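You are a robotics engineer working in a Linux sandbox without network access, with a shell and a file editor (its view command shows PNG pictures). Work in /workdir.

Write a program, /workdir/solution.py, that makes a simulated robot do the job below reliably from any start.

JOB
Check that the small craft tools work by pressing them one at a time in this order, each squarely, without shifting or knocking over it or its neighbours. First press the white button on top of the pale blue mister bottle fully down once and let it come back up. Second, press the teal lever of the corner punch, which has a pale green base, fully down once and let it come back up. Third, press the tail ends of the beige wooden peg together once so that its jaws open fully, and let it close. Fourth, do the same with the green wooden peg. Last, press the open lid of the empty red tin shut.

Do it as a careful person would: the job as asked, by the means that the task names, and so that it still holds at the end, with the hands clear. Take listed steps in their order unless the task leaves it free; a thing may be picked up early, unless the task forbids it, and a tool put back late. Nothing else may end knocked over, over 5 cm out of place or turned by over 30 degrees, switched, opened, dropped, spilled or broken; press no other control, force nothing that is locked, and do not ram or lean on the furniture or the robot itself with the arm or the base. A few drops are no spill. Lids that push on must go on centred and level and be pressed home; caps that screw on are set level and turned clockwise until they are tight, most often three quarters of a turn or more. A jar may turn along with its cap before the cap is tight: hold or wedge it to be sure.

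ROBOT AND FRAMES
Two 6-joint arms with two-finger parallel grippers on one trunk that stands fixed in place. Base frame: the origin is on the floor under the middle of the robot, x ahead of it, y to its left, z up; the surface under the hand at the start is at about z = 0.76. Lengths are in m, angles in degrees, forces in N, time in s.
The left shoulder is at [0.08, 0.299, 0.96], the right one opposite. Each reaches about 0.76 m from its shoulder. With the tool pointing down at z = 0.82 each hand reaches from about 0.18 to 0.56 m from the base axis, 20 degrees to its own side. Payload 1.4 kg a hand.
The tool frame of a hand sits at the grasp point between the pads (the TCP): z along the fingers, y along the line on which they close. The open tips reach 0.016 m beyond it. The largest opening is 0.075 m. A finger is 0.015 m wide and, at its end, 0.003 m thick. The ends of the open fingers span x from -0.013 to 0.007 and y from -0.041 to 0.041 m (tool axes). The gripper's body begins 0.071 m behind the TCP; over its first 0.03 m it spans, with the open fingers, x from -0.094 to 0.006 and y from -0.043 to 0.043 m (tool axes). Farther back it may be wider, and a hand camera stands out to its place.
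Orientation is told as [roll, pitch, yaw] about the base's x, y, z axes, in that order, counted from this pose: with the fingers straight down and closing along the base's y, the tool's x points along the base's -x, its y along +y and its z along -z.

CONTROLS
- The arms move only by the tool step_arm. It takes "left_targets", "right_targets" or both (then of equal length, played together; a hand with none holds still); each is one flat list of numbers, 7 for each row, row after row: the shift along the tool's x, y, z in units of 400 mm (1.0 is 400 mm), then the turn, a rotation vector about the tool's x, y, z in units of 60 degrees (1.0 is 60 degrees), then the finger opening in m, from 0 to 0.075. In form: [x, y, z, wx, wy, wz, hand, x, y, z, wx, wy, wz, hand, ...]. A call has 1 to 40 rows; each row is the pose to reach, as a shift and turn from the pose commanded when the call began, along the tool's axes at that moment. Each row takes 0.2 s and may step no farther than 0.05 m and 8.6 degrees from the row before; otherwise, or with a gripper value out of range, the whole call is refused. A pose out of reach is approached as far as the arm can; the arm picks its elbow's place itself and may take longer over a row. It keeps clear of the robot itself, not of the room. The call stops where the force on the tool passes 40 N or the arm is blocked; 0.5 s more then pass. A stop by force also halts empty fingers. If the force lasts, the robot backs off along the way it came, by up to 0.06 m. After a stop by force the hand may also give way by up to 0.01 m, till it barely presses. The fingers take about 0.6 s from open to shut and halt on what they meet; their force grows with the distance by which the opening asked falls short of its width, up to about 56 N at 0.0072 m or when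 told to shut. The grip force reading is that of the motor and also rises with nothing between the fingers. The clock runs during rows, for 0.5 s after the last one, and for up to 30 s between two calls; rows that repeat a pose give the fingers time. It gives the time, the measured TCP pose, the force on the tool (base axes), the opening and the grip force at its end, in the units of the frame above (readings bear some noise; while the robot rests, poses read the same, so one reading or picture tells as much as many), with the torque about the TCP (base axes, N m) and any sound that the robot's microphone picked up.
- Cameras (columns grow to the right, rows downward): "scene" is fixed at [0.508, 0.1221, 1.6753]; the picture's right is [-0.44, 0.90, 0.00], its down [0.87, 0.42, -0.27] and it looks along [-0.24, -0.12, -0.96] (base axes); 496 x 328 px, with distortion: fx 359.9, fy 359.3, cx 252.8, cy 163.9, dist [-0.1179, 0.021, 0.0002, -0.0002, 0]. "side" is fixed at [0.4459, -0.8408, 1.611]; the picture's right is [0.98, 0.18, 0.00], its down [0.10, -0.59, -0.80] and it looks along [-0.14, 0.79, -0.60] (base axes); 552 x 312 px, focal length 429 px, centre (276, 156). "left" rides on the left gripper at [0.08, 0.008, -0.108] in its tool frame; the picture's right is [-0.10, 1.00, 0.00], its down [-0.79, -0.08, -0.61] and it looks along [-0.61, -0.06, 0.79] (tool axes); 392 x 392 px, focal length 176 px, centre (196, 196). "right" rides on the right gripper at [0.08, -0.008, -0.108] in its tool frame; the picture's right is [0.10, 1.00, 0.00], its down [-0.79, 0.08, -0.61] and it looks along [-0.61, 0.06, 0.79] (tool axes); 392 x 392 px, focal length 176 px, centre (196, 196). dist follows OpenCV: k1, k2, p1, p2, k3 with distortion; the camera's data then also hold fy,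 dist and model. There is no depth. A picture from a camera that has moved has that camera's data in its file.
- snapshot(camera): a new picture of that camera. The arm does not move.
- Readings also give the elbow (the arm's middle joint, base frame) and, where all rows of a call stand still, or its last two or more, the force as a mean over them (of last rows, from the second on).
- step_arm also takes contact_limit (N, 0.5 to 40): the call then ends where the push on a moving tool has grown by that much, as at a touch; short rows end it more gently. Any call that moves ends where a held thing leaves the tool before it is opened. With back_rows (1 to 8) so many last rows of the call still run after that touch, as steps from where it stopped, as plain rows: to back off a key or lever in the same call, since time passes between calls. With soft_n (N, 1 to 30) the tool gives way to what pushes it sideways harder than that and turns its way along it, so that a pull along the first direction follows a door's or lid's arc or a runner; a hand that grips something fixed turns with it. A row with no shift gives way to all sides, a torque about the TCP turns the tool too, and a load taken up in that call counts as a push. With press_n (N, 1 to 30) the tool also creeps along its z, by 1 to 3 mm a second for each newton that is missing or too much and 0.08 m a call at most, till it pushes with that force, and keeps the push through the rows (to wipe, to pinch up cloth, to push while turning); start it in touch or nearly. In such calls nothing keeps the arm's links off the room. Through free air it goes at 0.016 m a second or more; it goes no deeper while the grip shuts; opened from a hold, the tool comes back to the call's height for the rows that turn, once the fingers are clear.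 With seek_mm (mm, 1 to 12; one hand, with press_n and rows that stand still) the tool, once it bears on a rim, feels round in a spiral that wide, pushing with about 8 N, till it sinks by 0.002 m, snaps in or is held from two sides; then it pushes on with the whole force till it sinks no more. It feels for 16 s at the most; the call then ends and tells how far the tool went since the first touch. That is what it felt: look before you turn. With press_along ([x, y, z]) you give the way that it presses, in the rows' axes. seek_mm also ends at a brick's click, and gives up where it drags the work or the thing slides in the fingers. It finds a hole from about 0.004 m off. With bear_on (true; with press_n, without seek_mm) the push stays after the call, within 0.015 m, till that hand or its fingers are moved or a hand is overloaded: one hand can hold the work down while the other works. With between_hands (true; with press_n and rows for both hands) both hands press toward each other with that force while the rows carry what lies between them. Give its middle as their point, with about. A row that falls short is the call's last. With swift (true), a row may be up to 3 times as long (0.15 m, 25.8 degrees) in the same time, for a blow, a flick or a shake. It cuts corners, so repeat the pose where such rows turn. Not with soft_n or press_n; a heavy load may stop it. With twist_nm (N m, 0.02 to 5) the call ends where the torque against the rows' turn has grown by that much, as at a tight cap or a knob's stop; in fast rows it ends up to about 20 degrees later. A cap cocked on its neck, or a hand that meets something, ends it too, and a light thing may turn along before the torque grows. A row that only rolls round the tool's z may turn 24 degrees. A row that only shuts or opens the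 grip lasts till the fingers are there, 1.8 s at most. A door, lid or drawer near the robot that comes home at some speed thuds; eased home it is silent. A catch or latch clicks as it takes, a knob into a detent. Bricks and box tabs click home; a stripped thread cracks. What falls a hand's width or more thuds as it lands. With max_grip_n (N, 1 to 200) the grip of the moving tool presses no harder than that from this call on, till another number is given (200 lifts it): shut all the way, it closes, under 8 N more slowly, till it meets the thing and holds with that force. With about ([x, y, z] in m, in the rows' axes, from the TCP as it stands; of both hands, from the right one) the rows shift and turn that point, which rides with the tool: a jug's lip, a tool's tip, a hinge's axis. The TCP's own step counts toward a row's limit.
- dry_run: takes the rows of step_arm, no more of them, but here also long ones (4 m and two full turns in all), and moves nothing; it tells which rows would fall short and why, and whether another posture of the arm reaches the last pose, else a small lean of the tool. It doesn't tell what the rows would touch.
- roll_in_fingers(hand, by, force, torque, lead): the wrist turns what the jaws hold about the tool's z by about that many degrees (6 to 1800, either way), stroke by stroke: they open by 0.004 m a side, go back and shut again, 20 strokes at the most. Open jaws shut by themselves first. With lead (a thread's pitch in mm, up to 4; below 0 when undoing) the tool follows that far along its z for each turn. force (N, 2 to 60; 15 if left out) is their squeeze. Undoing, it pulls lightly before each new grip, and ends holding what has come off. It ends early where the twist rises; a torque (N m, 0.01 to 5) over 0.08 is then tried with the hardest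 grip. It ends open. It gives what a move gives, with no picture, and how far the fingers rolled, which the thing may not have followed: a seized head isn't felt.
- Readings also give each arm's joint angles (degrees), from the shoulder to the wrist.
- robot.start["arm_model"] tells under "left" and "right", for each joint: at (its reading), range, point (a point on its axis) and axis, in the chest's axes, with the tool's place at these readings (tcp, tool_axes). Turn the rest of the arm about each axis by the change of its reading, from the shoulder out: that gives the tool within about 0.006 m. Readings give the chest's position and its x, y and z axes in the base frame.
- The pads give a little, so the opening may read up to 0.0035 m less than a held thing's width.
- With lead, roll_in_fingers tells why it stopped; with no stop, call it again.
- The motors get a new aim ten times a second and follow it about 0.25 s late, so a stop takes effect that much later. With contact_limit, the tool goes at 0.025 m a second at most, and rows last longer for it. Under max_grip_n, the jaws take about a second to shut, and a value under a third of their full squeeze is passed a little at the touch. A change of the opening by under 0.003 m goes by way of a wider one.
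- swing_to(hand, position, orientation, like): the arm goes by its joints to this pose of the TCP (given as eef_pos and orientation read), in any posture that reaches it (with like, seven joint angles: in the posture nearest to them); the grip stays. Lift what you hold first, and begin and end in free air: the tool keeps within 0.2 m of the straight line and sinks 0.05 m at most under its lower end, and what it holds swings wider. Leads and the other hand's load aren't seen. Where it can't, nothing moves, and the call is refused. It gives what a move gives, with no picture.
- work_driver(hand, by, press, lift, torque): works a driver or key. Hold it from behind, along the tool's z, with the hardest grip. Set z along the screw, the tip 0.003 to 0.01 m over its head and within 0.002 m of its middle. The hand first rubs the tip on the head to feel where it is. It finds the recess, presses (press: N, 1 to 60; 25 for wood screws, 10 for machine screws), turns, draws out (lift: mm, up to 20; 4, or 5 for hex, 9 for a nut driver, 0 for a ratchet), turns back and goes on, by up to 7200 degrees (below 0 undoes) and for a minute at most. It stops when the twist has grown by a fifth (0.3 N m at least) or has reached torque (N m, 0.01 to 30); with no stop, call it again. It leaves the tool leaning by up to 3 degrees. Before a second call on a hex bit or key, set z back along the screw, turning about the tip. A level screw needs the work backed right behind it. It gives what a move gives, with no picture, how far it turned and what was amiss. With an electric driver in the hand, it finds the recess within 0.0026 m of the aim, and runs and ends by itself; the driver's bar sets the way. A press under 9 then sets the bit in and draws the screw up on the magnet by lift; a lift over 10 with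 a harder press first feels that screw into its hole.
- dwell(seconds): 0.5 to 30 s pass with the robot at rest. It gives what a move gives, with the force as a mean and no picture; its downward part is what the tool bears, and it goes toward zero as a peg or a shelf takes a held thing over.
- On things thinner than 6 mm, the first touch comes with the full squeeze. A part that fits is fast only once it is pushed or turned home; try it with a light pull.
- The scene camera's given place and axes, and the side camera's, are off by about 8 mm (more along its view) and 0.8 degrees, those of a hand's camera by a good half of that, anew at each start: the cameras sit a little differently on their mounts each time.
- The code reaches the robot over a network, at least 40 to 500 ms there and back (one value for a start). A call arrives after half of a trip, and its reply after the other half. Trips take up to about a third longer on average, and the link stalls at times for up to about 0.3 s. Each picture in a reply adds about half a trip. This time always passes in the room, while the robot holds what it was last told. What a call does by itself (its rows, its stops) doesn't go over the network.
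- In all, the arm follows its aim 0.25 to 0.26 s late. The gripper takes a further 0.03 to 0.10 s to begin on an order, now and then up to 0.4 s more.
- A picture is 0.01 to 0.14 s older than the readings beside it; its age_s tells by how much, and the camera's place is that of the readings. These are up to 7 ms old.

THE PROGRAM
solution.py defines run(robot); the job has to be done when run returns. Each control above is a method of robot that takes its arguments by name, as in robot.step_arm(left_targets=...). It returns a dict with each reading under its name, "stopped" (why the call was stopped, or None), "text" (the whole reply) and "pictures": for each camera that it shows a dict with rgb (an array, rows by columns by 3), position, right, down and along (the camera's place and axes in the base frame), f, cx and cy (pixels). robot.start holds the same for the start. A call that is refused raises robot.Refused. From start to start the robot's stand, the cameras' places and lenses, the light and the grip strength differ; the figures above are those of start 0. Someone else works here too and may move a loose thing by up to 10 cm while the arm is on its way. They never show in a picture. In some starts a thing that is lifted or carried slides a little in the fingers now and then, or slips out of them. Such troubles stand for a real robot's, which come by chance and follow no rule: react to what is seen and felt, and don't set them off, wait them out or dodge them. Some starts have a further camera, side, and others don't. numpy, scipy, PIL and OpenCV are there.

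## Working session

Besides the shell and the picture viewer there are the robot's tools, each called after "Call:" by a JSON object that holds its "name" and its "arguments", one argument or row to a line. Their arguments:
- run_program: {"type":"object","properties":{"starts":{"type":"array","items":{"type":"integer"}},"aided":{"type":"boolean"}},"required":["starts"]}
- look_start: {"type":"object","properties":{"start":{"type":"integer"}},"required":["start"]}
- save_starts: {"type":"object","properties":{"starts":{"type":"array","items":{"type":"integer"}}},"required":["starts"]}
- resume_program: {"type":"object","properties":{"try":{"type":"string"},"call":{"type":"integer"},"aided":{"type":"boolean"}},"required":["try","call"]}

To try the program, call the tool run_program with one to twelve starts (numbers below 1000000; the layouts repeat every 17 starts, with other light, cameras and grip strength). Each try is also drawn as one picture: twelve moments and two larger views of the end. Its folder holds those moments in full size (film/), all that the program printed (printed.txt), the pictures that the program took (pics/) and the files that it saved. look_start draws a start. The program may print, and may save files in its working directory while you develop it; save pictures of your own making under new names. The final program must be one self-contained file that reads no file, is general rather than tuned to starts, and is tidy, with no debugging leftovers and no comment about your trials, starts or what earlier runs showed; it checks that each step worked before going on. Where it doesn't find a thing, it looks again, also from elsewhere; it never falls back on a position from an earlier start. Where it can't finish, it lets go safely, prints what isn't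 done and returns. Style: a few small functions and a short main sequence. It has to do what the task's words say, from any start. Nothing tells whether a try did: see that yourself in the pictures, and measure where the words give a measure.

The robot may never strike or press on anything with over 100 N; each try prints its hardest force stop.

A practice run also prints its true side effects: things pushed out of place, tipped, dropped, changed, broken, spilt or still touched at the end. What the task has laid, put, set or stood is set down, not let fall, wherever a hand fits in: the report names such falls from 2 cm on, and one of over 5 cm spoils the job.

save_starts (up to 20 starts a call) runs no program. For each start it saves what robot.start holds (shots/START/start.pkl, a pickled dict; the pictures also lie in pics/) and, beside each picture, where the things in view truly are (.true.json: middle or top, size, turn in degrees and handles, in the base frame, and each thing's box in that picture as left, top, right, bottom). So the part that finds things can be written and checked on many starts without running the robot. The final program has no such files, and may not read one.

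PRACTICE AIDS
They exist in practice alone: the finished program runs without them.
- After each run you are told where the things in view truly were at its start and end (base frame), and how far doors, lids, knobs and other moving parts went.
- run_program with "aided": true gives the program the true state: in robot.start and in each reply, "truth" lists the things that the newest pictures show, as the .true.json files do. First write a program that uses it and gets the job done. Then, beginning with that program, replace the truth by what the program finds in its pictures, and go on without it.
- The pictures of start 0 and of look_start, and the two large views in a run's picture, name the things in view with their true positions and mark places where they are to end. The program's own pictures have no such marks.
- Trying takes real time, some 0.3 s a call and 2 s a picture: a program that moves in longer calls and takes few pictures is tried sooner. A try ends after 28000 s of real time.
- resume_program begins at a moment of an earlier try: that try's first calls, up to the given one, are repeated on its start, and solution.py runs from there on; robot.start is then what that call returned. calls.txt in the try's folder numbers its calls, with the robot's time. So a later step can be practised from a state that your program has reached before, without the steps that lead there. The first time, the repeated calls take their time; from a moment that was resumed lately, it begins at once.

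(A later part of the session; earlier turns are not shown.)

View /tmp/m_scene_a.png

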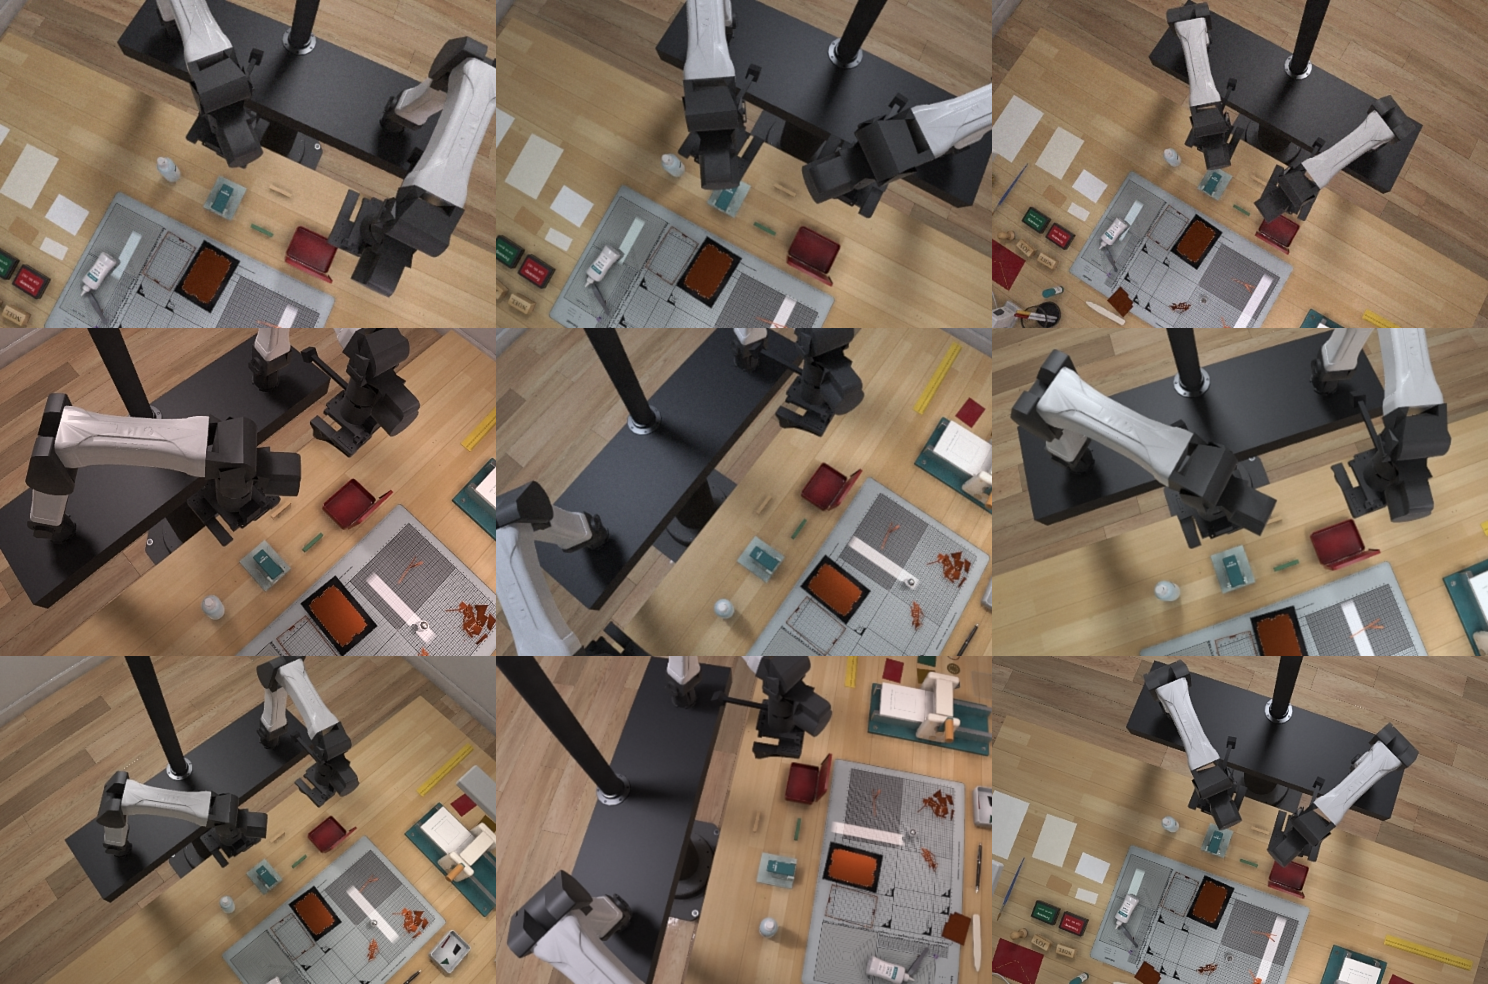

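View /tmp/m_scene_b.png

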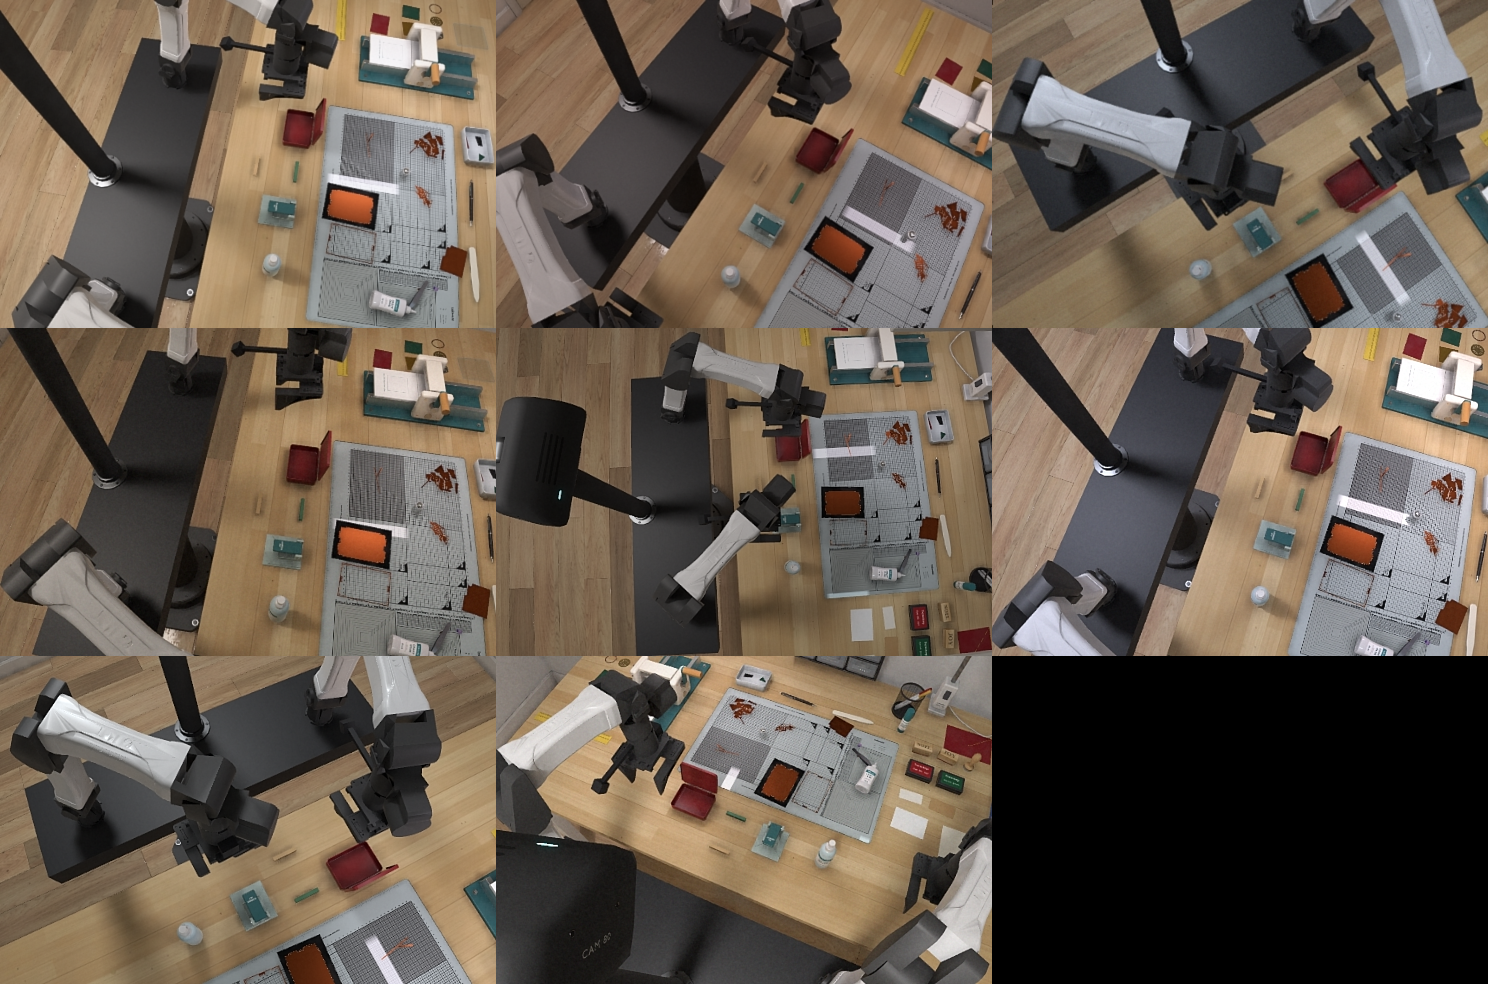

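View /tmp/m_right_a.png

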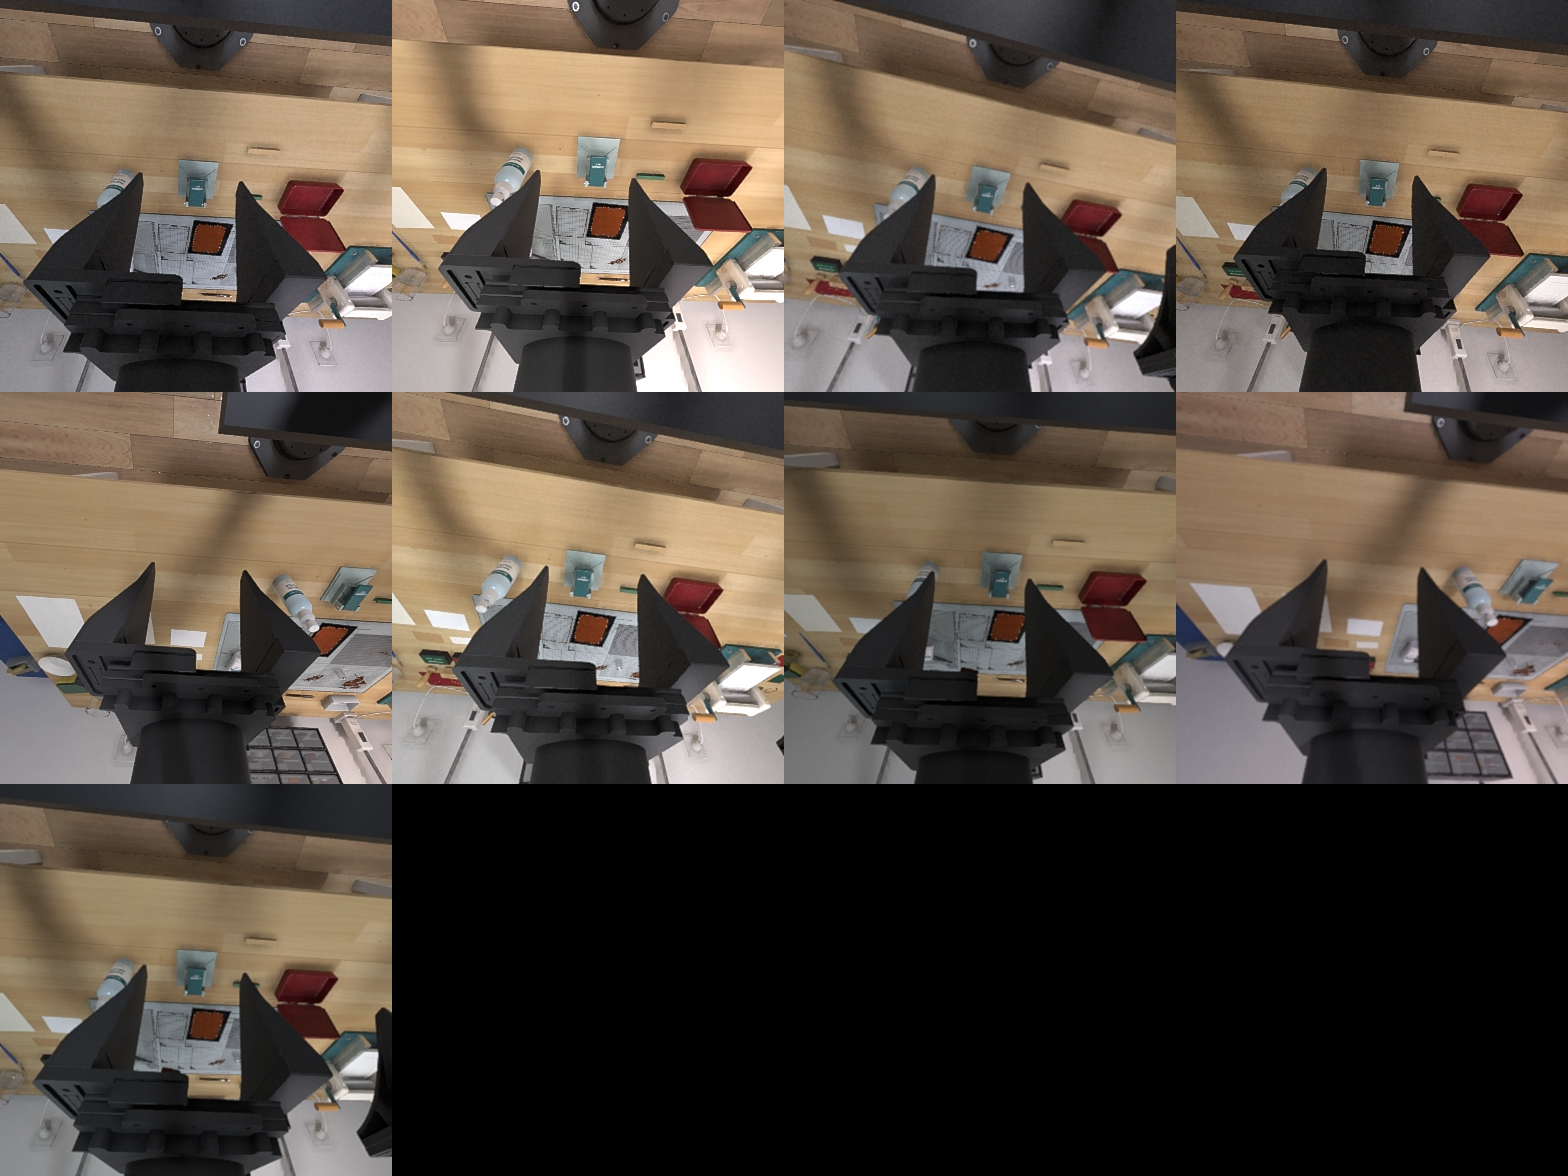

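```bash
cd /workdir; python3 -c "
from PIL import Image
im=Image.open('shots/0/pics/000_side.png').crop((240,90,400,280)).resize((960,1140),Image.LANCZOS); im.save('/tmp/a.png')
"
```

```text
(no output)
```

View /tmp/a.png

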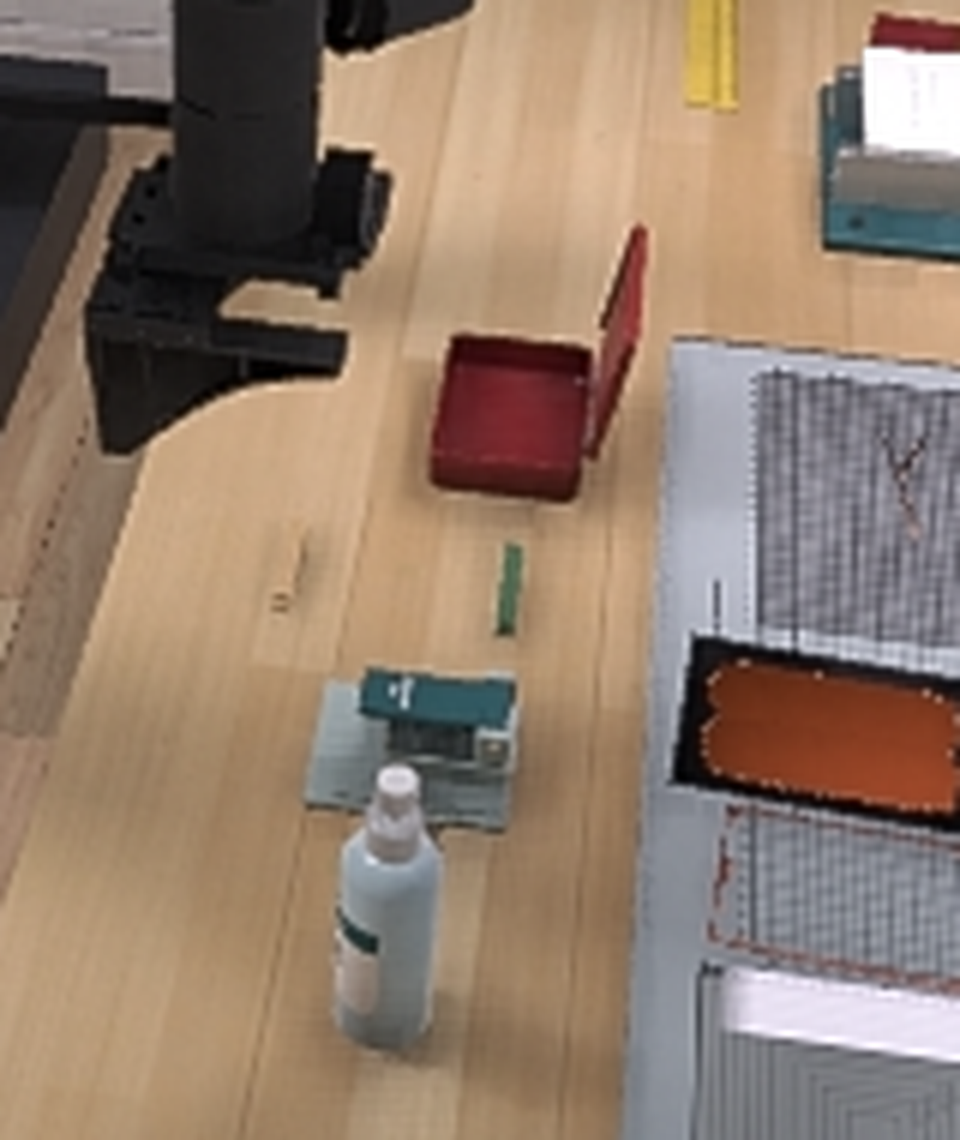

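```bash
mkdir -p /workdir/dev; cd /workdir; cat > dev/lib0.py <<'E'
import pickle
import numpy as np
from scipy.spatial.transform import Rotation as Rot
DOWN=np.diag([-1.,1.,-1.])
def rot(rpy): return Rot.from_euler('xyz',rpy,degrees=True).as_matrix()@DOWN
LOG=[]
class Arm:
    def __init__(s,robot,side):
        s.robot,s.side=robot,side; s.take(robot.start); s.open=s.r[side+'_width']
        s.cp,s.cR=s.p.copy(),s.R.copy()
    def take(s,r,tag=''):
        s.r=r; s.p=np.array(r[s.side+'_eef_pos']); s.R=rot(r[s.side+'_orientation']); s.F=np.array(r[s.side+'_contact_force'])
    def log(s,tag):
        r=s.r
        LOG.append(dict(tag=tag,side=s.side,cp=s.cp.copy(),cR=s.cR.copy(),r=r))
        print(tag,'t',r['time_s'],'cmd',s.cp.round(4),'err',((s.p-s.cp)*1000).round(1),'ori',r[s.side+'_orientation'],'F',s.F,'w',r[s.side+'_width'],r['stopped'],list(r.get('pictures',{})))
    def go(s,p,R=None,w=None,step=0.03,hold=1,tag='go',**kw):
        if w is not None: s.open=w
        R=s.cR if R is None else R
        p=np.array(p,float)
        d=s.cR.T@(p-s.cp); rv=Rot.from_matrix(s.cR.T@R).as_rotvec(degrees=True)
        n=int(max(1,np.ceil(np.linalg.norm(d)/step),np.ceil(np.linalg.norm(rv)/7)))
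        rows=[]
        for k in list(range(1,n+1))+[n]*hold: rows+=[*(d*k/n/.4),*(rv*k/n/60),s.open]
        s.take(s.robot.step_arm(**{s.side+'_targets':[float(x) for x in rows]},**kw))
        s.cp,s.cR=p,R; s.log(tag)
    def snap(s,tag='snap',cam=None):
        r=s.robot.snapshot(camera=cam or s.side)
        LOG.append(dict(tag=tag,side=s.side,cp=s.cp.copy(),cR=s.cR.copy(),r=r,last=s.r))
        return r
def dump(): pickle.dump(LOG,open('log.pkl','wb'))
def truth(r): return {t['name']:t for t in r['truth']}
E
cat > dev/e1.py <<'E'
def run(robot):
    print(type(robot.start['truth']), str(robot.start['truth'])[:600])
    R=Arm(robot,'right'); L=Arm(robot,'left')
    try:
        L.go([0.3,0.42,1.0],rot([0,0,0]))
        print(L.r['text']); print(L.r.keys())
        R.go([0.38,-0.05,1.0],rot([0,0,0]))
        r=R.snap(); print(r['text']); print(r.keys())
        R.go([0.40,-0.15,0.93],w=0.0); R.snap()
        R.go([0.38,0.0,0.93]); 
        R.go([0.38,0.0,0.84]); R.snap()
        R.go([0.32,0.1,0.84])
        R.go([0.32,0.1,0.81]); R.snap()
        R.go([0.43,0.1,0.81]); R.snap()
        R.go([0.43,0.1,0.95])
        R.go([0.3,-0.3,1.0])
        L.go([0.45,0.25,0.95],w=0.0); L.snap()
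        L.go([0.38,0.11,0.95])
        L.go([0.38,0.11,0.81]); L.snap()
        L.go([0.38,0.11,0.95])
    finally: dump()
E
cat dev/lib0.py dev/e1.py > solution.py
```

```text
(no output)
```

Call:
{"name": "run_program", "arguments": {
  "starts": [0],
  "aided": true
}}

```text
start 0: the program ran to its end; ended at 33 s after 21 calls; force stops 0; side effects: none; picture: runs/002_start0/film.png
truly, at the start (base frame, m): mister button middle [0.4, -0.15, 0.893], slid to -0.0 (shut 0.0, open 0.006); corner punch lever middle [0.404, 0.0, 0.799], turned to -0.0 degrees (shut 0.0, open 11.0); beige clip jaw middle [0.32, 0.125, 0.768], turned to -0.0 degrees (shut 0.0, open 12.0); green clip jaw middle [0.43, 0.125, 0.768], turned to -0.0 degrees (shut 0.0, open 12.0); clip tin lid middle [0.471, 0.25, 0.829], turned to 100.0 degrees (shut 0.0, open 115.0); corner punch middle [0.396, 0.0, 0.781], turned -90.0 degrees; water mister middle [0.4, -0.15, 0.82], turned -90.0 degrees; clip tin middle [0.42, 0.25, 0.773], turned -90.0 degrees; beige wooden clip middle [0.32, 0.12, 0.762], turned -90.0 degrees; green wooden clip middle [0.43, 0.12, 0.762], turned -90.0 degrees; long copper strip middle [0.624, 0.238, 0.765], turned 100.0 degrees; short copper strip middle [0.63, 0.262, 0.766], turned 68.0 degrees; copper spacer panel middle [0.587, 0.045, 0.766], turned -93.0 degrees; black card panel middle [0.587, 0.047, 0.765], turned -94.0 degrees; copper art deco frame middle [0.596, -0.054, 0.765], turned -95.0 degrees
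truly, at the end (base frame, m): mister button middle [0.4, -0.15, 0.893], slid to -0.0 (shut 0.0, open 0.006); corner punch lever middle [0.404, 0.0, 0.799], turned to -0.0 degrees (shut 0.0, open 11.0); beige clip jaw middle [0.32, 0.125, 0.768], turned to -0.0 degrees (shut 0.0, open 12.0); green clip jaw middle [0.43, 0.125, 0.768], turned to -0.0 degrees (shut 0.0, open 12.0); clip tin lid middle [0.471, 0.25, 0.829], turned to 100.0 degrees (shut 0.0, open 115.0); green wooden clip middle [0.43, 0.12, 0.762], turned -90.0 degrees; beige wooden clip middle [0.32, 0.12, 0.762], turned -90.0 degrees; corner punch middle [0.396, 0.0, 0.781], turned -90.0 degrees; water mister middle [0.4, -0.15, 0.82], turned -90.0 degrees; clip tin middle [0.42, 0.25, 0.773], turned -90.0 degrees; copper spacer panel middle [0.587, 0.045, 0.766], turned -93.0 degrees; black card panel middle [0.587, 0.047, 0.765], turned -94.0 degrees; long copper strip middle [0.624, 0.238, 0.765], turned 100.0 degrees; copper art deco frame middle [0.596, -0.054, 0.765], turned -95.0 degrees; short copper strip middle [0.63, 0.262, 0.766], turned 68.0 degrees; glass craft mat middle [0.691, 0.047, 0.762], turned -90.0 degrees
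truly, parts that move: mister button slides from 0 (shut) to 6 (open) mm: -0 at the start, -0 to -0 on the way, -0 at the end; corner punch lever turns from 0 (shut) to 11 (open) degrees: -0 at the start, -0 to -0 on the way, -0 at the end; beige clip jaw turns from 0 (shut) to 12 (open) degrees: -0 at the start, -0 to -0 on the way, -0 at the end; green clip jaw turns from 0 (shut) to 12 (open) degrees: -0 at the start, -0 to -0 on the way, -0 at the end; clip tin lid turns from 0 (shut) to 115 (open) degrees: 100 at the start, 100 to 100 on the way, 100 at the end
t_grip_force: 0.0
left_joint angles: [-23.0, 7.8, 0.0, 91.9, 80.3, 90.4, -22.8]
left_elbow: [0.112, 0.322, 1.2218]
right_eef_pos: [0.2718, -0.0137, 0.9815]
right_orientation: [0.4, 0.1, 0.2]
right_contact_force: [-0.3, 0.2, 0.7]
right_wrist_torque: [0.02, 0.01, 0.01]
right_width: 0.075
right_grip_force: 0.1
right_joint angles: [48.0, 25.1, 0.0, 73.5, 81.1, 89.6, 47.9]
right_elbow: [0.1479, -0.2022, 1.199]
left joints allow a turn about the tool's z of: [90.0, -150.0]
chest position: [0.0001, -0.0, 0.96]
chest axes: [[1.0, 0.0, 0.0], [0.0, 1.0, 0.0], [0.0, 0.0, 1.0]]
dict_keys(['stopped', 'text', 'time_s', 'left_eef_pos', 'left_orientation', 'left_contact_force', 'left_wrist_torque', 'left_width', 'left_grip_force', 'left_joint angles', 'left_elbow', 'right_eef_pos', 'right_orientation', 'right_contact_force', 'right_wrist_torque', 'right_width', 'right_grip_force', 'right_joint angles', 'right_elbow', "left joints allow a turn about the tool's z of", 'chest position', 'chest axes', 'truth', 'pictures'])
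go t 3.5 cmd [ 0.38 -0.05  1.  ] err [-45.9  14.1  -7.1] ori [0.6, -0.2, 0.0] F [-4.  -3.9 -3.2] w 0.075 None []
taken
dict_keys(['stopped', 'text', 'taken', 'truth', 'pictures'])
go t 6.2 cmd [ 0.4  -0.15  0.93] err [-44.4  14.8 -12.4] ori [-0.1, 0.5, -0.1] F [4.2 4.  0.6] w 0.0 None []
go t 9.1 cmd [0.38 0.   0.93] err [-42.7  12.6  -6.7] ori [0.8, -0.3, 0.1] F [-3.6 -4.8 -1.5] w 0.0 None []
go t 11.0 cmd [0.38 0.   0.84] err [-41.6  15.6  -0.1] ori [1.0, -0.5, 0.1] F [-0.1  0.1  1.4] w 0.0 None []
go t 13.6 cmd [0.32 0.1  0.84] err [-44.2  16.   -2.6] ori [1.0, -0.1, 0.2] F [-4.1 -7.  -1.1] w 0.0 None []
go t 14.9 cmd [0.32 0.1  0.81] err [-42.4  19.5   0.7] ori [1.3, -0.3, 0.2] F [2.4 3.2 1.2] w 0.0 None []
go t 17.1 cmd [0.43 0.1  0.81] err [-81.7  16.8  -1.2] ori [1.1, -0.4, -0.2] F [-3.6 -3.9  1.5] w 0.0 None []
go t 18.8 cmd [0.43 0.1  0.95] err [ -83.7   13.7 -139. ] ori [0.5, 0.2, -0.2] F [-0.2  1.4 -0.7] w 0.0 None []
go t 22.7 cmd [ 0.3 -0.3  1. ] err [ -74.6   27.2 -142.6] ori [-0.1, -0.1, -0.1] F [3.9 1.9 0. ] w 0.0 None []
go t 25.4 cmd [0.45 0.25 0.95] err [ 0.6 -0.1  2.4] ori [-0.2, -0.6, -0.2] F [-5.6  1.2 -2.2] w 0.0 None []
go t 28.3 cmd [0.38 0.11 0.95] err [-0.4 -1.4 -2.9] ori [0.1, 1.0, -0.2] F [ 4.5 -2.   0.5] w 0.0 None []
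go t 30.5 cmd [0.38 0.11 0.81] err [ 1.9 -2.2  5.2] ori [-0.6, -0.3, 0.0] F [-3.2  1.3  1.7] w 0.0 None []
go t 33.2 cmd [0.38 0.11 0.95] err [-2.9  0.1 -6.2] ori [0.1, 1.0, -0.2] F [ 1.  -0.9 -0.7] w 0.0 None []
```

```bash
cd /workdir; ls runs/002_start0 runs/002_start0/*/; cat runs/002_start0/calls.txt | cut -c1-200; python3 -c "
import pickle
L=pickle.load(open('runs/002_start0/log.pkl','rb'))
for e in L:
    t=e['r']['text']
    extra=[l for l in t.split('\n') if not l.startswith(('left_','right_','chest','time'))]
    print(e['tag'],e['side'],e['cp'],e['r'].get(e['side']+'_joint angles'),extra)
"
```

```text
runs/002_start0:
calls.txt
film
film.png
log.pkl
pics
printed.txt
solution.py

runs/002_start0/film/:
00_0s.png
01_6s.png
02_6s.png
03_11s.png
04_11s.png
05_17s.png
06_17s.png
07_23s.png
08_23s.png
09_28s.png
10_28s.png
11_33s.png

runs/002_start0/pics/:
000_left.json
000_left.png
000_right.json
000_right.png
000_scene.json
000_scene.png
000_side.json
000_side.png
003_right.json
003_right.png
006_right.json
006_right.png
009_right.json
009_right.png
013_right.json
013_right.png
016_right.json
016_right.png
021_left.json
021_left.png
025_left.json
025_left.png
1 1.9 s step_arm
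2 3.5 s step_arm
3 3.9 s snapshot
4 6.2 s step_arm
5 6.6 s snapshot
6 9.1 s step_arm
7 11.0 s step_arm
8 11.4 s snapshot
9 13.6 s step_arm
10 14.9 s step_arm
11 15.3 s snapshot
12 17.1 s step_arm
13 17.4 s snapshot
14 18.8 s step_arm
15 22.7 s step_arm
16 25.4 s step_arm
17 25.8 s snapshot
18 28.3 s step_arm
19 30.5 s step_arm
20 30.9 s snapshot
21 33.2 s step_arm
go left [0.3  0.42 1.  ] [-23.0, 7.8, 0.0, 91.9, 80.3, 90.4, -22.8] ["left joints allow a turn about the tool's z of: [90.0, -150.0]"]
go right [ 0.38 -0.05  1.  ] [39.5, 33.2, 0.0, 58.6, 87.6, 89.7, 39.5] ['right hand out of reach, approached as far as the arm can: row 3 (row 3: joint 4 at its end (1 is at the shoulder); short by 0.018 m and 0.0 degrees)', "right joints allow a turn about the tool's z of: [80.0, -10.0]"]
snap right [ 0.38 -0.05  1.  ] None ['taken']
go right [ 0.4  -0.15  0.93] [25.8, 24.9, 0.0, 88.5, 67.2, 89.9, 25.9] ["right joints allow a turn about the tool's z of: [90.0, -150.0]"]
snap right [ 0.4  -0.15  0.93] None ['taken']
go right [0.38 0.   0.93] [44.1, 41.0, 0.0, 61.8, 76.5, 89.7, 43.9] ["right joints allow a turn about the tool's z of: [70.0, -170.0]"]
go right [0.38 0.   0.84] [44.2, 44.2, 0.0, 75.4, 59.4, 89.6, 44.2] ["right joints allow a turn about the tool's z of: [70.0, -170.0]"]
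snap right [0.38 0.   0.84] None ['taken']
go right [0.32 0.1  0.84] [57.9, 55.3, 0.0, 55.9, 68.0, 89.5, 57.6] ["right joints allow a turn about the tool's z of: [60.0, -180.0]"]
go right [0.32 0.1  0.81] [57.9, 57.3, 0.0, 58.1, 63.3, 89.5, 57.7] ["right joints allow a turn about the tool's z of: [60.0, -180.0]"]
snap right [0.32 0.1  0.81] None ['taken']
go right [0.43 0.1  0.81] [51.3, 78.3, 0.0, 17.4, 83.2, 89.6, 51.5] ['right hand out of reach, approached as far as the arm can: row 3 (row 3: joint 4 at its end (1 is at the shoulder); short by 0.01 m and 0.0 degrees)', "right joints allow a turn about the tool's z of: [0.0, 0.0]"]
snap right [0.43 0.1  0.81] None ['taken']
go right [0.43 0.1  0.95] [51.3, 78.2, 0.0, 17.0, 84.5, 89.6, 51.5] ["right hand out of reach, approached as far as the arm can: row 1 (row 1: the arm can't take that pose from this posture; short by 0.018 m and 0.0 degrees)", "right joints allow a turn about the tool's z of: [60.0, 0.0]"]
go right [ 0.3 -0.3  1. ] [7.5, -6.2, 0.0, 139.6, 46.5, 90.1, 7.6] ["right hand out of reach, approached as far as the arm can: row 15 (row 15: the arm would meet the robot's body; short by 0.013 m and 0.0 degrees)", "right joints allow a turn about the tool's z of: [120.0, 0.0]"]
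go left [0.45 0.25 0.95] [6.5, 38.4, 0.0, 59.3, 81.6, 89.9, 6.3] ["left joints allow a turn about the tool's z of: [130.0, -110.0]"]
snap left [0.45 0.25 0.95] None ['taken']
go left [0.38 0.11 0.95] [27.6, 32.7, 0.0, 70.1, 78.1, 89.6, 27.4] ["left joints allow a turn about the tool's z of: [150.0, -90.0]"]
go left [0.38 0.11 0.81] [27.6, 38.5, 0.0, 91.3, 49.6, 89.6, 27.5] ["left joints allow a turn about the tool's z of: [150.0, -90.0]"]
snap left [0.38 0.11 0.81] None ['taken']
go left [0.38 0.11 0.95] [27.6, 32.0, 0.0, 71.9, 77.1, 89.6, 27.4] ["left joints allow a turn about the tool's z of: [150.0, -90.0]"]
```

View /workdir/runs/002_start0/film.png

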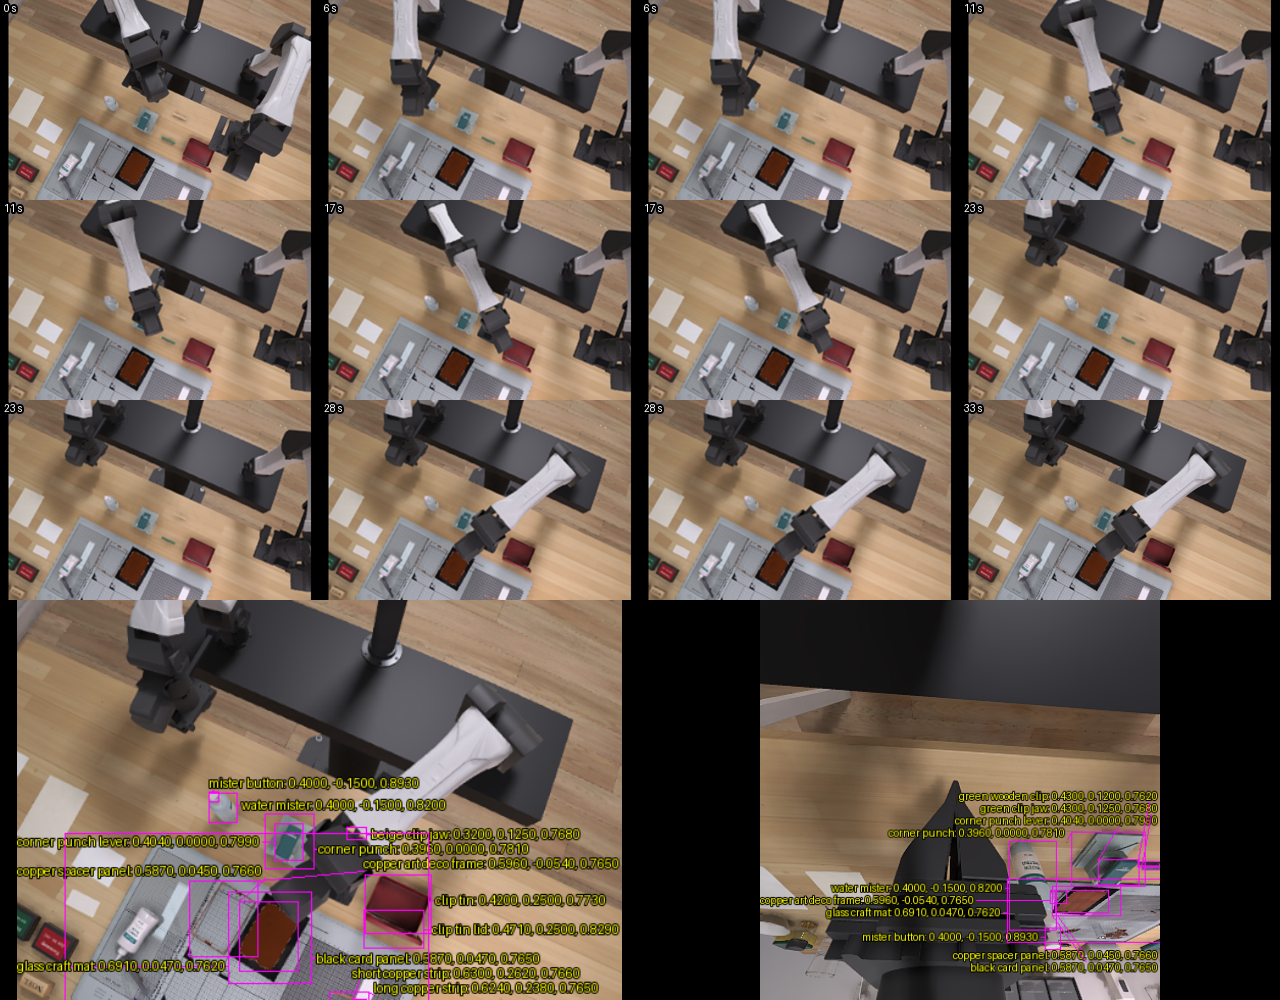

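```bash
cd /workdir; cat > dev/mont.py <<'E'
import sys
from PIL import Image, ImageDraw
def mont(files,out,nc=3,scale=1,crop=None):
    ims=[]
    for f in files:
        im=Image.open(f).convert('RGB') if isinstance(f,str) else Image.fromarray(f)
        if crop: im=im.crop(crop)
        im=im.resize((int(im.width*scale),int(im.height*scale)),Image.BICUBIC)
        if isinstance(f,str): ImageDraw.Draw(im).text((2,2),f.split('/')[-1],fill=(255,255,0))
        ims.append(im)
    w=max(i.width for i in ims);h=max(i.height for i in ims)
    M=Image.new('RGB',(w*nc,h*((len(ims)+nc-1)//nc)))
    for i,im in enumerate(ims): M.paste(im,((i%nc)*w,(i//nc)*h))
    M.save(out)
if __name__=='__main__':
    out,nc,scale,crop=sys.argv[1:5]
    mont(sys.argv[5:],out,int(nc),float(scale),None if crop=='-' else tuple(map(int,crop.split(','))))
E
python3 dev/mont.py /tmp/a.png 3 2 70,70,322,300 runs/002_start0/pics/0{06,09,13,16}_right.png runs/002_start0/pics/02?_left.png
```

```text
(no output)
```

View /tmp/a.png

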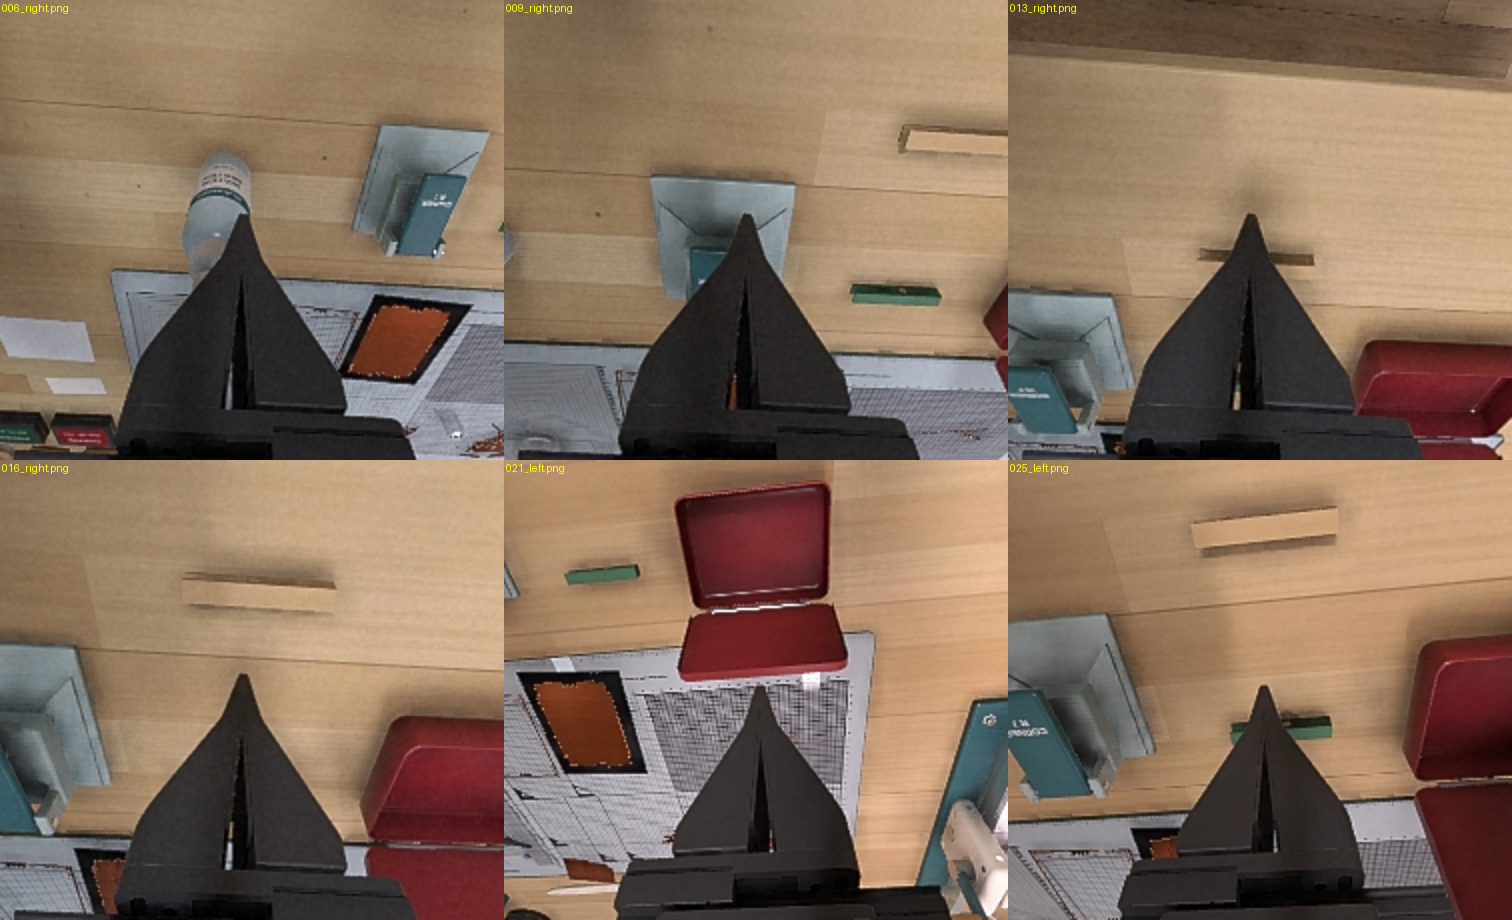

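```bash
cd /workdir; cat > dev/truecam.py <<'E'
"""Practice only: the true place of a camera from the true boxes of things in its picture."""
import numpy as np, itertools, json, pickle
from scipy.spatial.transform import Rotation as Rot
from scipy.optimize import least_squares
S=np.array(list(itertools.product([-.5,.5],repeat=3)))
def corners(t):
    return np.array(t['centre'])+Rot.from_euler('z',t['yaw'],degrees=True).apply(S*t['size'])
def axes(p): return np.array([p['right'],p['down'],p['along']]).T
def fit(p,things,verbose=False):
    R0=axes(p);c0=np.array(p['position'])
    T=[t for t in things if 'size' in t and 'box' in t and ((corners(t)-c0)@R0[:,2]).min()>0.04 and max(map(abs,t['box']))<700]
    def res(x):
        R=Rot.from_rotvec(x[:3]).as_matrix()@R0;c=c0+x[3:]
        out=[]
        for t in T:
            q=(corners(t)-c)@R;uv=q[:,:2]/q[:,2:]*p['f']+[p['cx'],p['cy']]
            out.append(np.r_[uv.min(0),uv.max(0)]-t['box'])
        return np.r_[np.ravel(out),x[:3]*2,x[3:]*20]
    s=least_squares(res,np.zeros(6),loss='soft_l1',f_scale=.7)
    if verbose:
        for t,r in zip(T,s.fun[:-6].reshape(-1,4)): print('   ',t['name'],t['box'],r.round(1))
    return Rot.from_rotvec(s.x[:3]).as_matrix()@R0,c0+s.x[3:],np.sqrt(np.mean(s.fun[:-6]**2)) if T else 99,len(T)
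if __name__=='__main__':
    np.set_printoptions(suppress=True,precision=1,linewidth=200)
    for s in range(17):
        d=pickle.load(open(f'shots/{s}/start.pkl','rb'))
        for cam in ('left','right'):
            p=d['pictures'][cam];th=json.load(open(f'shots/{s}/pics/000_{cam}.true.json'))['things']
            R,c,e,n=fit(p,th,s==0)
            dR=R@axes(p).T
            tcp=np.array(d[cam+'_eef_pos']); 
            print(s,cam,'rot',Rot.from_matrix(dR).as_rotvec(degrees=True),'cam',(c-p['position'])*1000,'tcp',(c+dR@(tcp-p['position'])-tcp)*1000,'rms %.2f'%e,n)
    for e in pickle.load(open('runs/002_start0/log.pkl','rb')):
        if e['tag']=='snap':
            cam=e['side'];p=e['r']['pictures'][cam]
            R,c,er,n=fit(p,e['r']['truth']);dR=R@axes(p).T;tcp=np.array(e['last'][cam+'_eef_pos'])
            print(cam,tcp*1000,'rot',Rot.from_matrix(dR).as_rotvec(degrees=True),'cam',(c-p['position'])*1000,'tcp',(c+dR@(tcp-p['position'])-tcp)*1000,'rms %.2f'%er,n)
E
python3 dev/truecam.py; python3 -c "
import pickle
L=pickle.load(open('/workdir/runs/002_start0/log.pkl','rb'))
print(L[4]['r']['truth'][:3]); print({k:v for k,v in L[4]['r']['pictures']['right'].items() if k!='rgb'})"
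```

```text
    corner punch [44, 146, 98, 194] [-0.1  1.2  4.  -2.7]
    water mister [0, 166, 22, 193] [-46.2  -2.3  13.   10.1]
    clip tin [155, 150, 210, 191] [-0.9  2.6 -7.2 -1.7]
    green wooden clip [117, 174, 143, 178] [ 1.3 -0.1 -0.3  1.2]
    copper spacer panel [101, 212, 130, 236] [-1.3 -1.4  4.4  5.9]
    black card panel [95, 208, 135, 239] [ 0.1 -1.3  4.6  5.6]
    copper art deco frame [65, 216, 107, 246] [ 1.6 -1.7 -2.  -0.1]
0 left rot [0.8 9.5 2. ] cam [16.8 -0.3 78.9] tcp [-1.8  3.8 66.9] rms 9.67 7
    corner punch [178, 159, 219, 208] [-0.2 -0.6  2.8  0.7]
    water mister [97, 169, 135, 209] [-6.7 -2.   4.6 13.3]
    clip tin [277, 180, 344, 217] [-2.1 -0.8 -0.3  0.2]
    beige wooden clip [247, 147, 279, 151] [-0.6 -0.2 -0.4  3.6]
    copper spacer panel [192, 224, 225, 253] [ 0.1 -0.2  1.6  0.6]
    black card panel [187, 220, 234, 256] [ 0.6 -0.8 -0.3  0.4]
    copper art deco frame [157, 224, 190, 254] [ 0.5 -1.3  0.7  0.1]
0 right rot [-0.9  1.4 -1.3] cam [5.6 5.3 3.9] tcp [3.1 1.9 1.9] rms 3.17 7
1 left rot [ 0.3  0.4 -2.4] cam [ 7.  13.3 12.5] tcp [ 5.8 10.6 11.9] rms 4.60 8
1 right rot [ 0.4 -1.9 -2. ] cam [-4.2  2.   4.6] tcp [-0.3 -0.   7.3] rms 3.60 9
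2 left rot [-0.4  6.5  3.8] cam [23.7 10.2 22.3] tcp [11.3 14.5 14. ] rms 9.85 6
2 right rot [-3.3  4.8  6.6] cam [ 16.4 -17.8  18.4] tcp [  6.2 -15.4  11.5] rms 2.16 7
3 left rot [4.1 3.5 4.9] cam [-15.4  -6.5  88.3] tcp [-21.9   7.9  83.5] rms 12.97 6
3 right rot [-3.2  3.4 -0.4] cam [ 9.8 -6.  19.1] tcp [  3.2 -12.7  14.3] rms 2.48 7
4 left rot [-1.8 -2.1  5.2] cam [-18.5 -10.7  32.8] tcp [-14.1  -6.7  35.9] rms 4.59 7
4 right rot [-2.   5.7 -3.6] cam [-9.3  9.9 63. ] tcp [-20.5   1.3  55.7] rms 5.99 7
5 left rot [-0.2  1.3  1.1] cam [ 3.7 19.2 38.7] tcp [ 1.3 20.3 36.9] rms 16.54 7
5 right rot [-1.7  2.8  2.5] cam [10.9 -9.  15.7] tcp [ 5.2 -8.8 11.5] rms 2.36 8
6 left rot [-1.4 -1.5  0.1] cam [ 1.7 12.5  3.5] tcp [ 4.4 10.   5.7] rms 11.21 7
6 right rot [-1.  -0.8 -2.4] cam [-3.3  4.4  2.1] tcp [-1.7 -0.9  3.1] rms 3.82 8
7 left rot [-3.3  6.4 -1.4] cam [41.  33.2 33.7] tcp [28.2 25.  26.1] rms 7.98 7
7 right rot [-1.4 -0.1 -1.3] cam [-2.2 14.8 18.5] tcp [-1.9 10.3 18.5] rms 4.53 7
8 left rot [-0.7 -0.2  2.3] cam [ 0.4 -5.2 11.1] tcp [ 1.1 -3.4 11.5] rms 5.50 7
8 right rot [ 0.3  1.3 -1.3] cam [-3.1  2.1  1.3] tcp [-5.4  0.8 -0.4] rms 1.98 7
9 left rot [-4.3 15.  -1.6] cam [95.5 58.6 37.9] tcp [64.5 47.9 21.5] rms 16.12 7
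9 right rot [-1.3  2.4  0.7] cam [-8.   2.6 41.3] tcp [-12.8   1.   38. ] rms 4.58 6
10 left rot [-3.8  2.3  1.6] cam [18.9 10.8 21.1] tcp [14.7  5.7 18.6] rms 8.11 8
10 right rot [-3.2  1.7 -1.1] cam [-6.4 19.  22.7] tcp [-9.7 11.3 20.2] rms 4.17 6
11 left rot [1.2 3.1 1.3] cam [ 4.9  2.4 21.9] tcp [-1.   6.3 17.5] rms 4.51 7
11 right rot [-0.7 -0.1  4.4] cam [ 3.6 -5.9 10.7] tcp [ 3.1 -1.1 10.7] rms 2.23 8
12 left rot [-0.5 -1.   5.2] cam [ 4.7 -4.3 -2.9] tcp [ 7.1  2.1 -1.4] rms 3.93 6
12 right rot [ 0.1  3.5 -2.5] cam [ 2.6 18.4 23.1] tcp [-3.8 15.3 18.6] rms 3.55 7
13 left rot [-0.1  7.6  0.1] cam [ 7.7 16.6 61.2] tcp [-7.1 16.6 51.5] rms 11.19 7
13 right rot [ 0.1 -1.1 -2.9] cam [-1.1  7.9  6.6] tcp [1.3 3.9 8.1] rms 1.84 7
14 left rot [-2.8  0.1 -0.8] cam [-11.4   3.6  21.2] tcp [-11.7  -2.8  21.6] rms 8.55 9
14 right rot [0.9 6.  2. ] cam [13.9 -1.4 17.2] tcp [1.8 3.1 9.7] rms 11.76 8
15 left rot [-2.5  0.  -0.8] cam [-1.  21.1 16.6] tcp [-1.3 15.4 17.1] rms 11.56 9
15 right rot [-1.9  0.8  3.3] cam [-4.4 -9.1 10.6] tcp [-6.5 -8.2  9.2] rms 1.73 8
16 left rot [-2.3  6.7 -0.6] cam [35.3 25.7 58.3] tcp [22.2 20.4 50.3] rms 9.73 7
16 right rot [-3.1  6.7 -1.3] cam [ 1.8  8.5 53.1] tcp [-11.5   0.7  44.3] rms 6.66 6
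right [334.1 -35.9 992.9] rot [ 0.  0. -0.] cam [0. 0. 0.] tcp [ 0. -0. -0.] rms 99.00 0
right [ 355.6 -135.2  917.6] rot [-0. -0.  0.] cam [0. 0. 0.] tcp [-0.  0. -0.] rms 99.00 0
right [338.4  15.6 839.9] rot [ 0. -0. -0.] cam [0. 0. 0.] tcp [ 0. -0.  0.] rms 99.00 0
right [277.6 119.5 810.7] rot [ 0.  0. -0.] cam [0. 0. 0.] tcp [-0.  0. -0.] rms 99.00 0
right [348.3 116.8 808.8] rot [ 0. -0.  0.] cam [0. 0. 0.] tcp [-0.  0.  0.] rms 99.00 0
left [450.6 249.9 952.4] rot [ 0. -0. -0.] cam [0. 0. 0.] tcp [ 0.  0. -0.] rms 99.00 0
left [381.9 107.8 815.2] rot [-0. -0.  0.] cam [0. 0. 0.] tcp [0. 0. 0.] rms 99.00 0
[{'name': 'mister button', 'centre': [0.4, -0.15, 0.893], 'handles': [[0.4, -0.15, 0.899]], 'moves': 'slides', 'axis': [0.0, 0.0, -1.0], 'now': -0.0, 'shut_open': [0.0, 0.006]}, {'name': 'corner punch lever', 'centre': [0.404, 0.0, 0.799], 'handles': [[0.38, 0.0, 0.802]], 'moves': 'turns', 'axis': [0.0, -1.0, 0.0], 'pivot': [0.433, 0.0, 0.798], 'now': -0.0, 'shut_open': [0.0, 11.0]}, {'name': 'beige clip jaw', 'centre': [0.32, 0.125, 0.768], 'moves': 'turns', 'axis': [1.0, 0.0, 0.0], 'pivot': [0.32, 0.124, 0.765], 'now': -0.0, 'shut_open': [0.0, 12.0]}]
{'position': array([ 0.2774, -0.1439,  1.027 ]), 'right': array([-9.620e-02,  9.953e-01, -7.000e-04]), 'down': array([0.7937, 0.0771, 0.6034]), 'along': array([ 0.6006,  0.0575, -0.7975]), 'f': 176.0, 'cx': 196.0, 'cy': 196.0, 'age_s': 0.026}
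```

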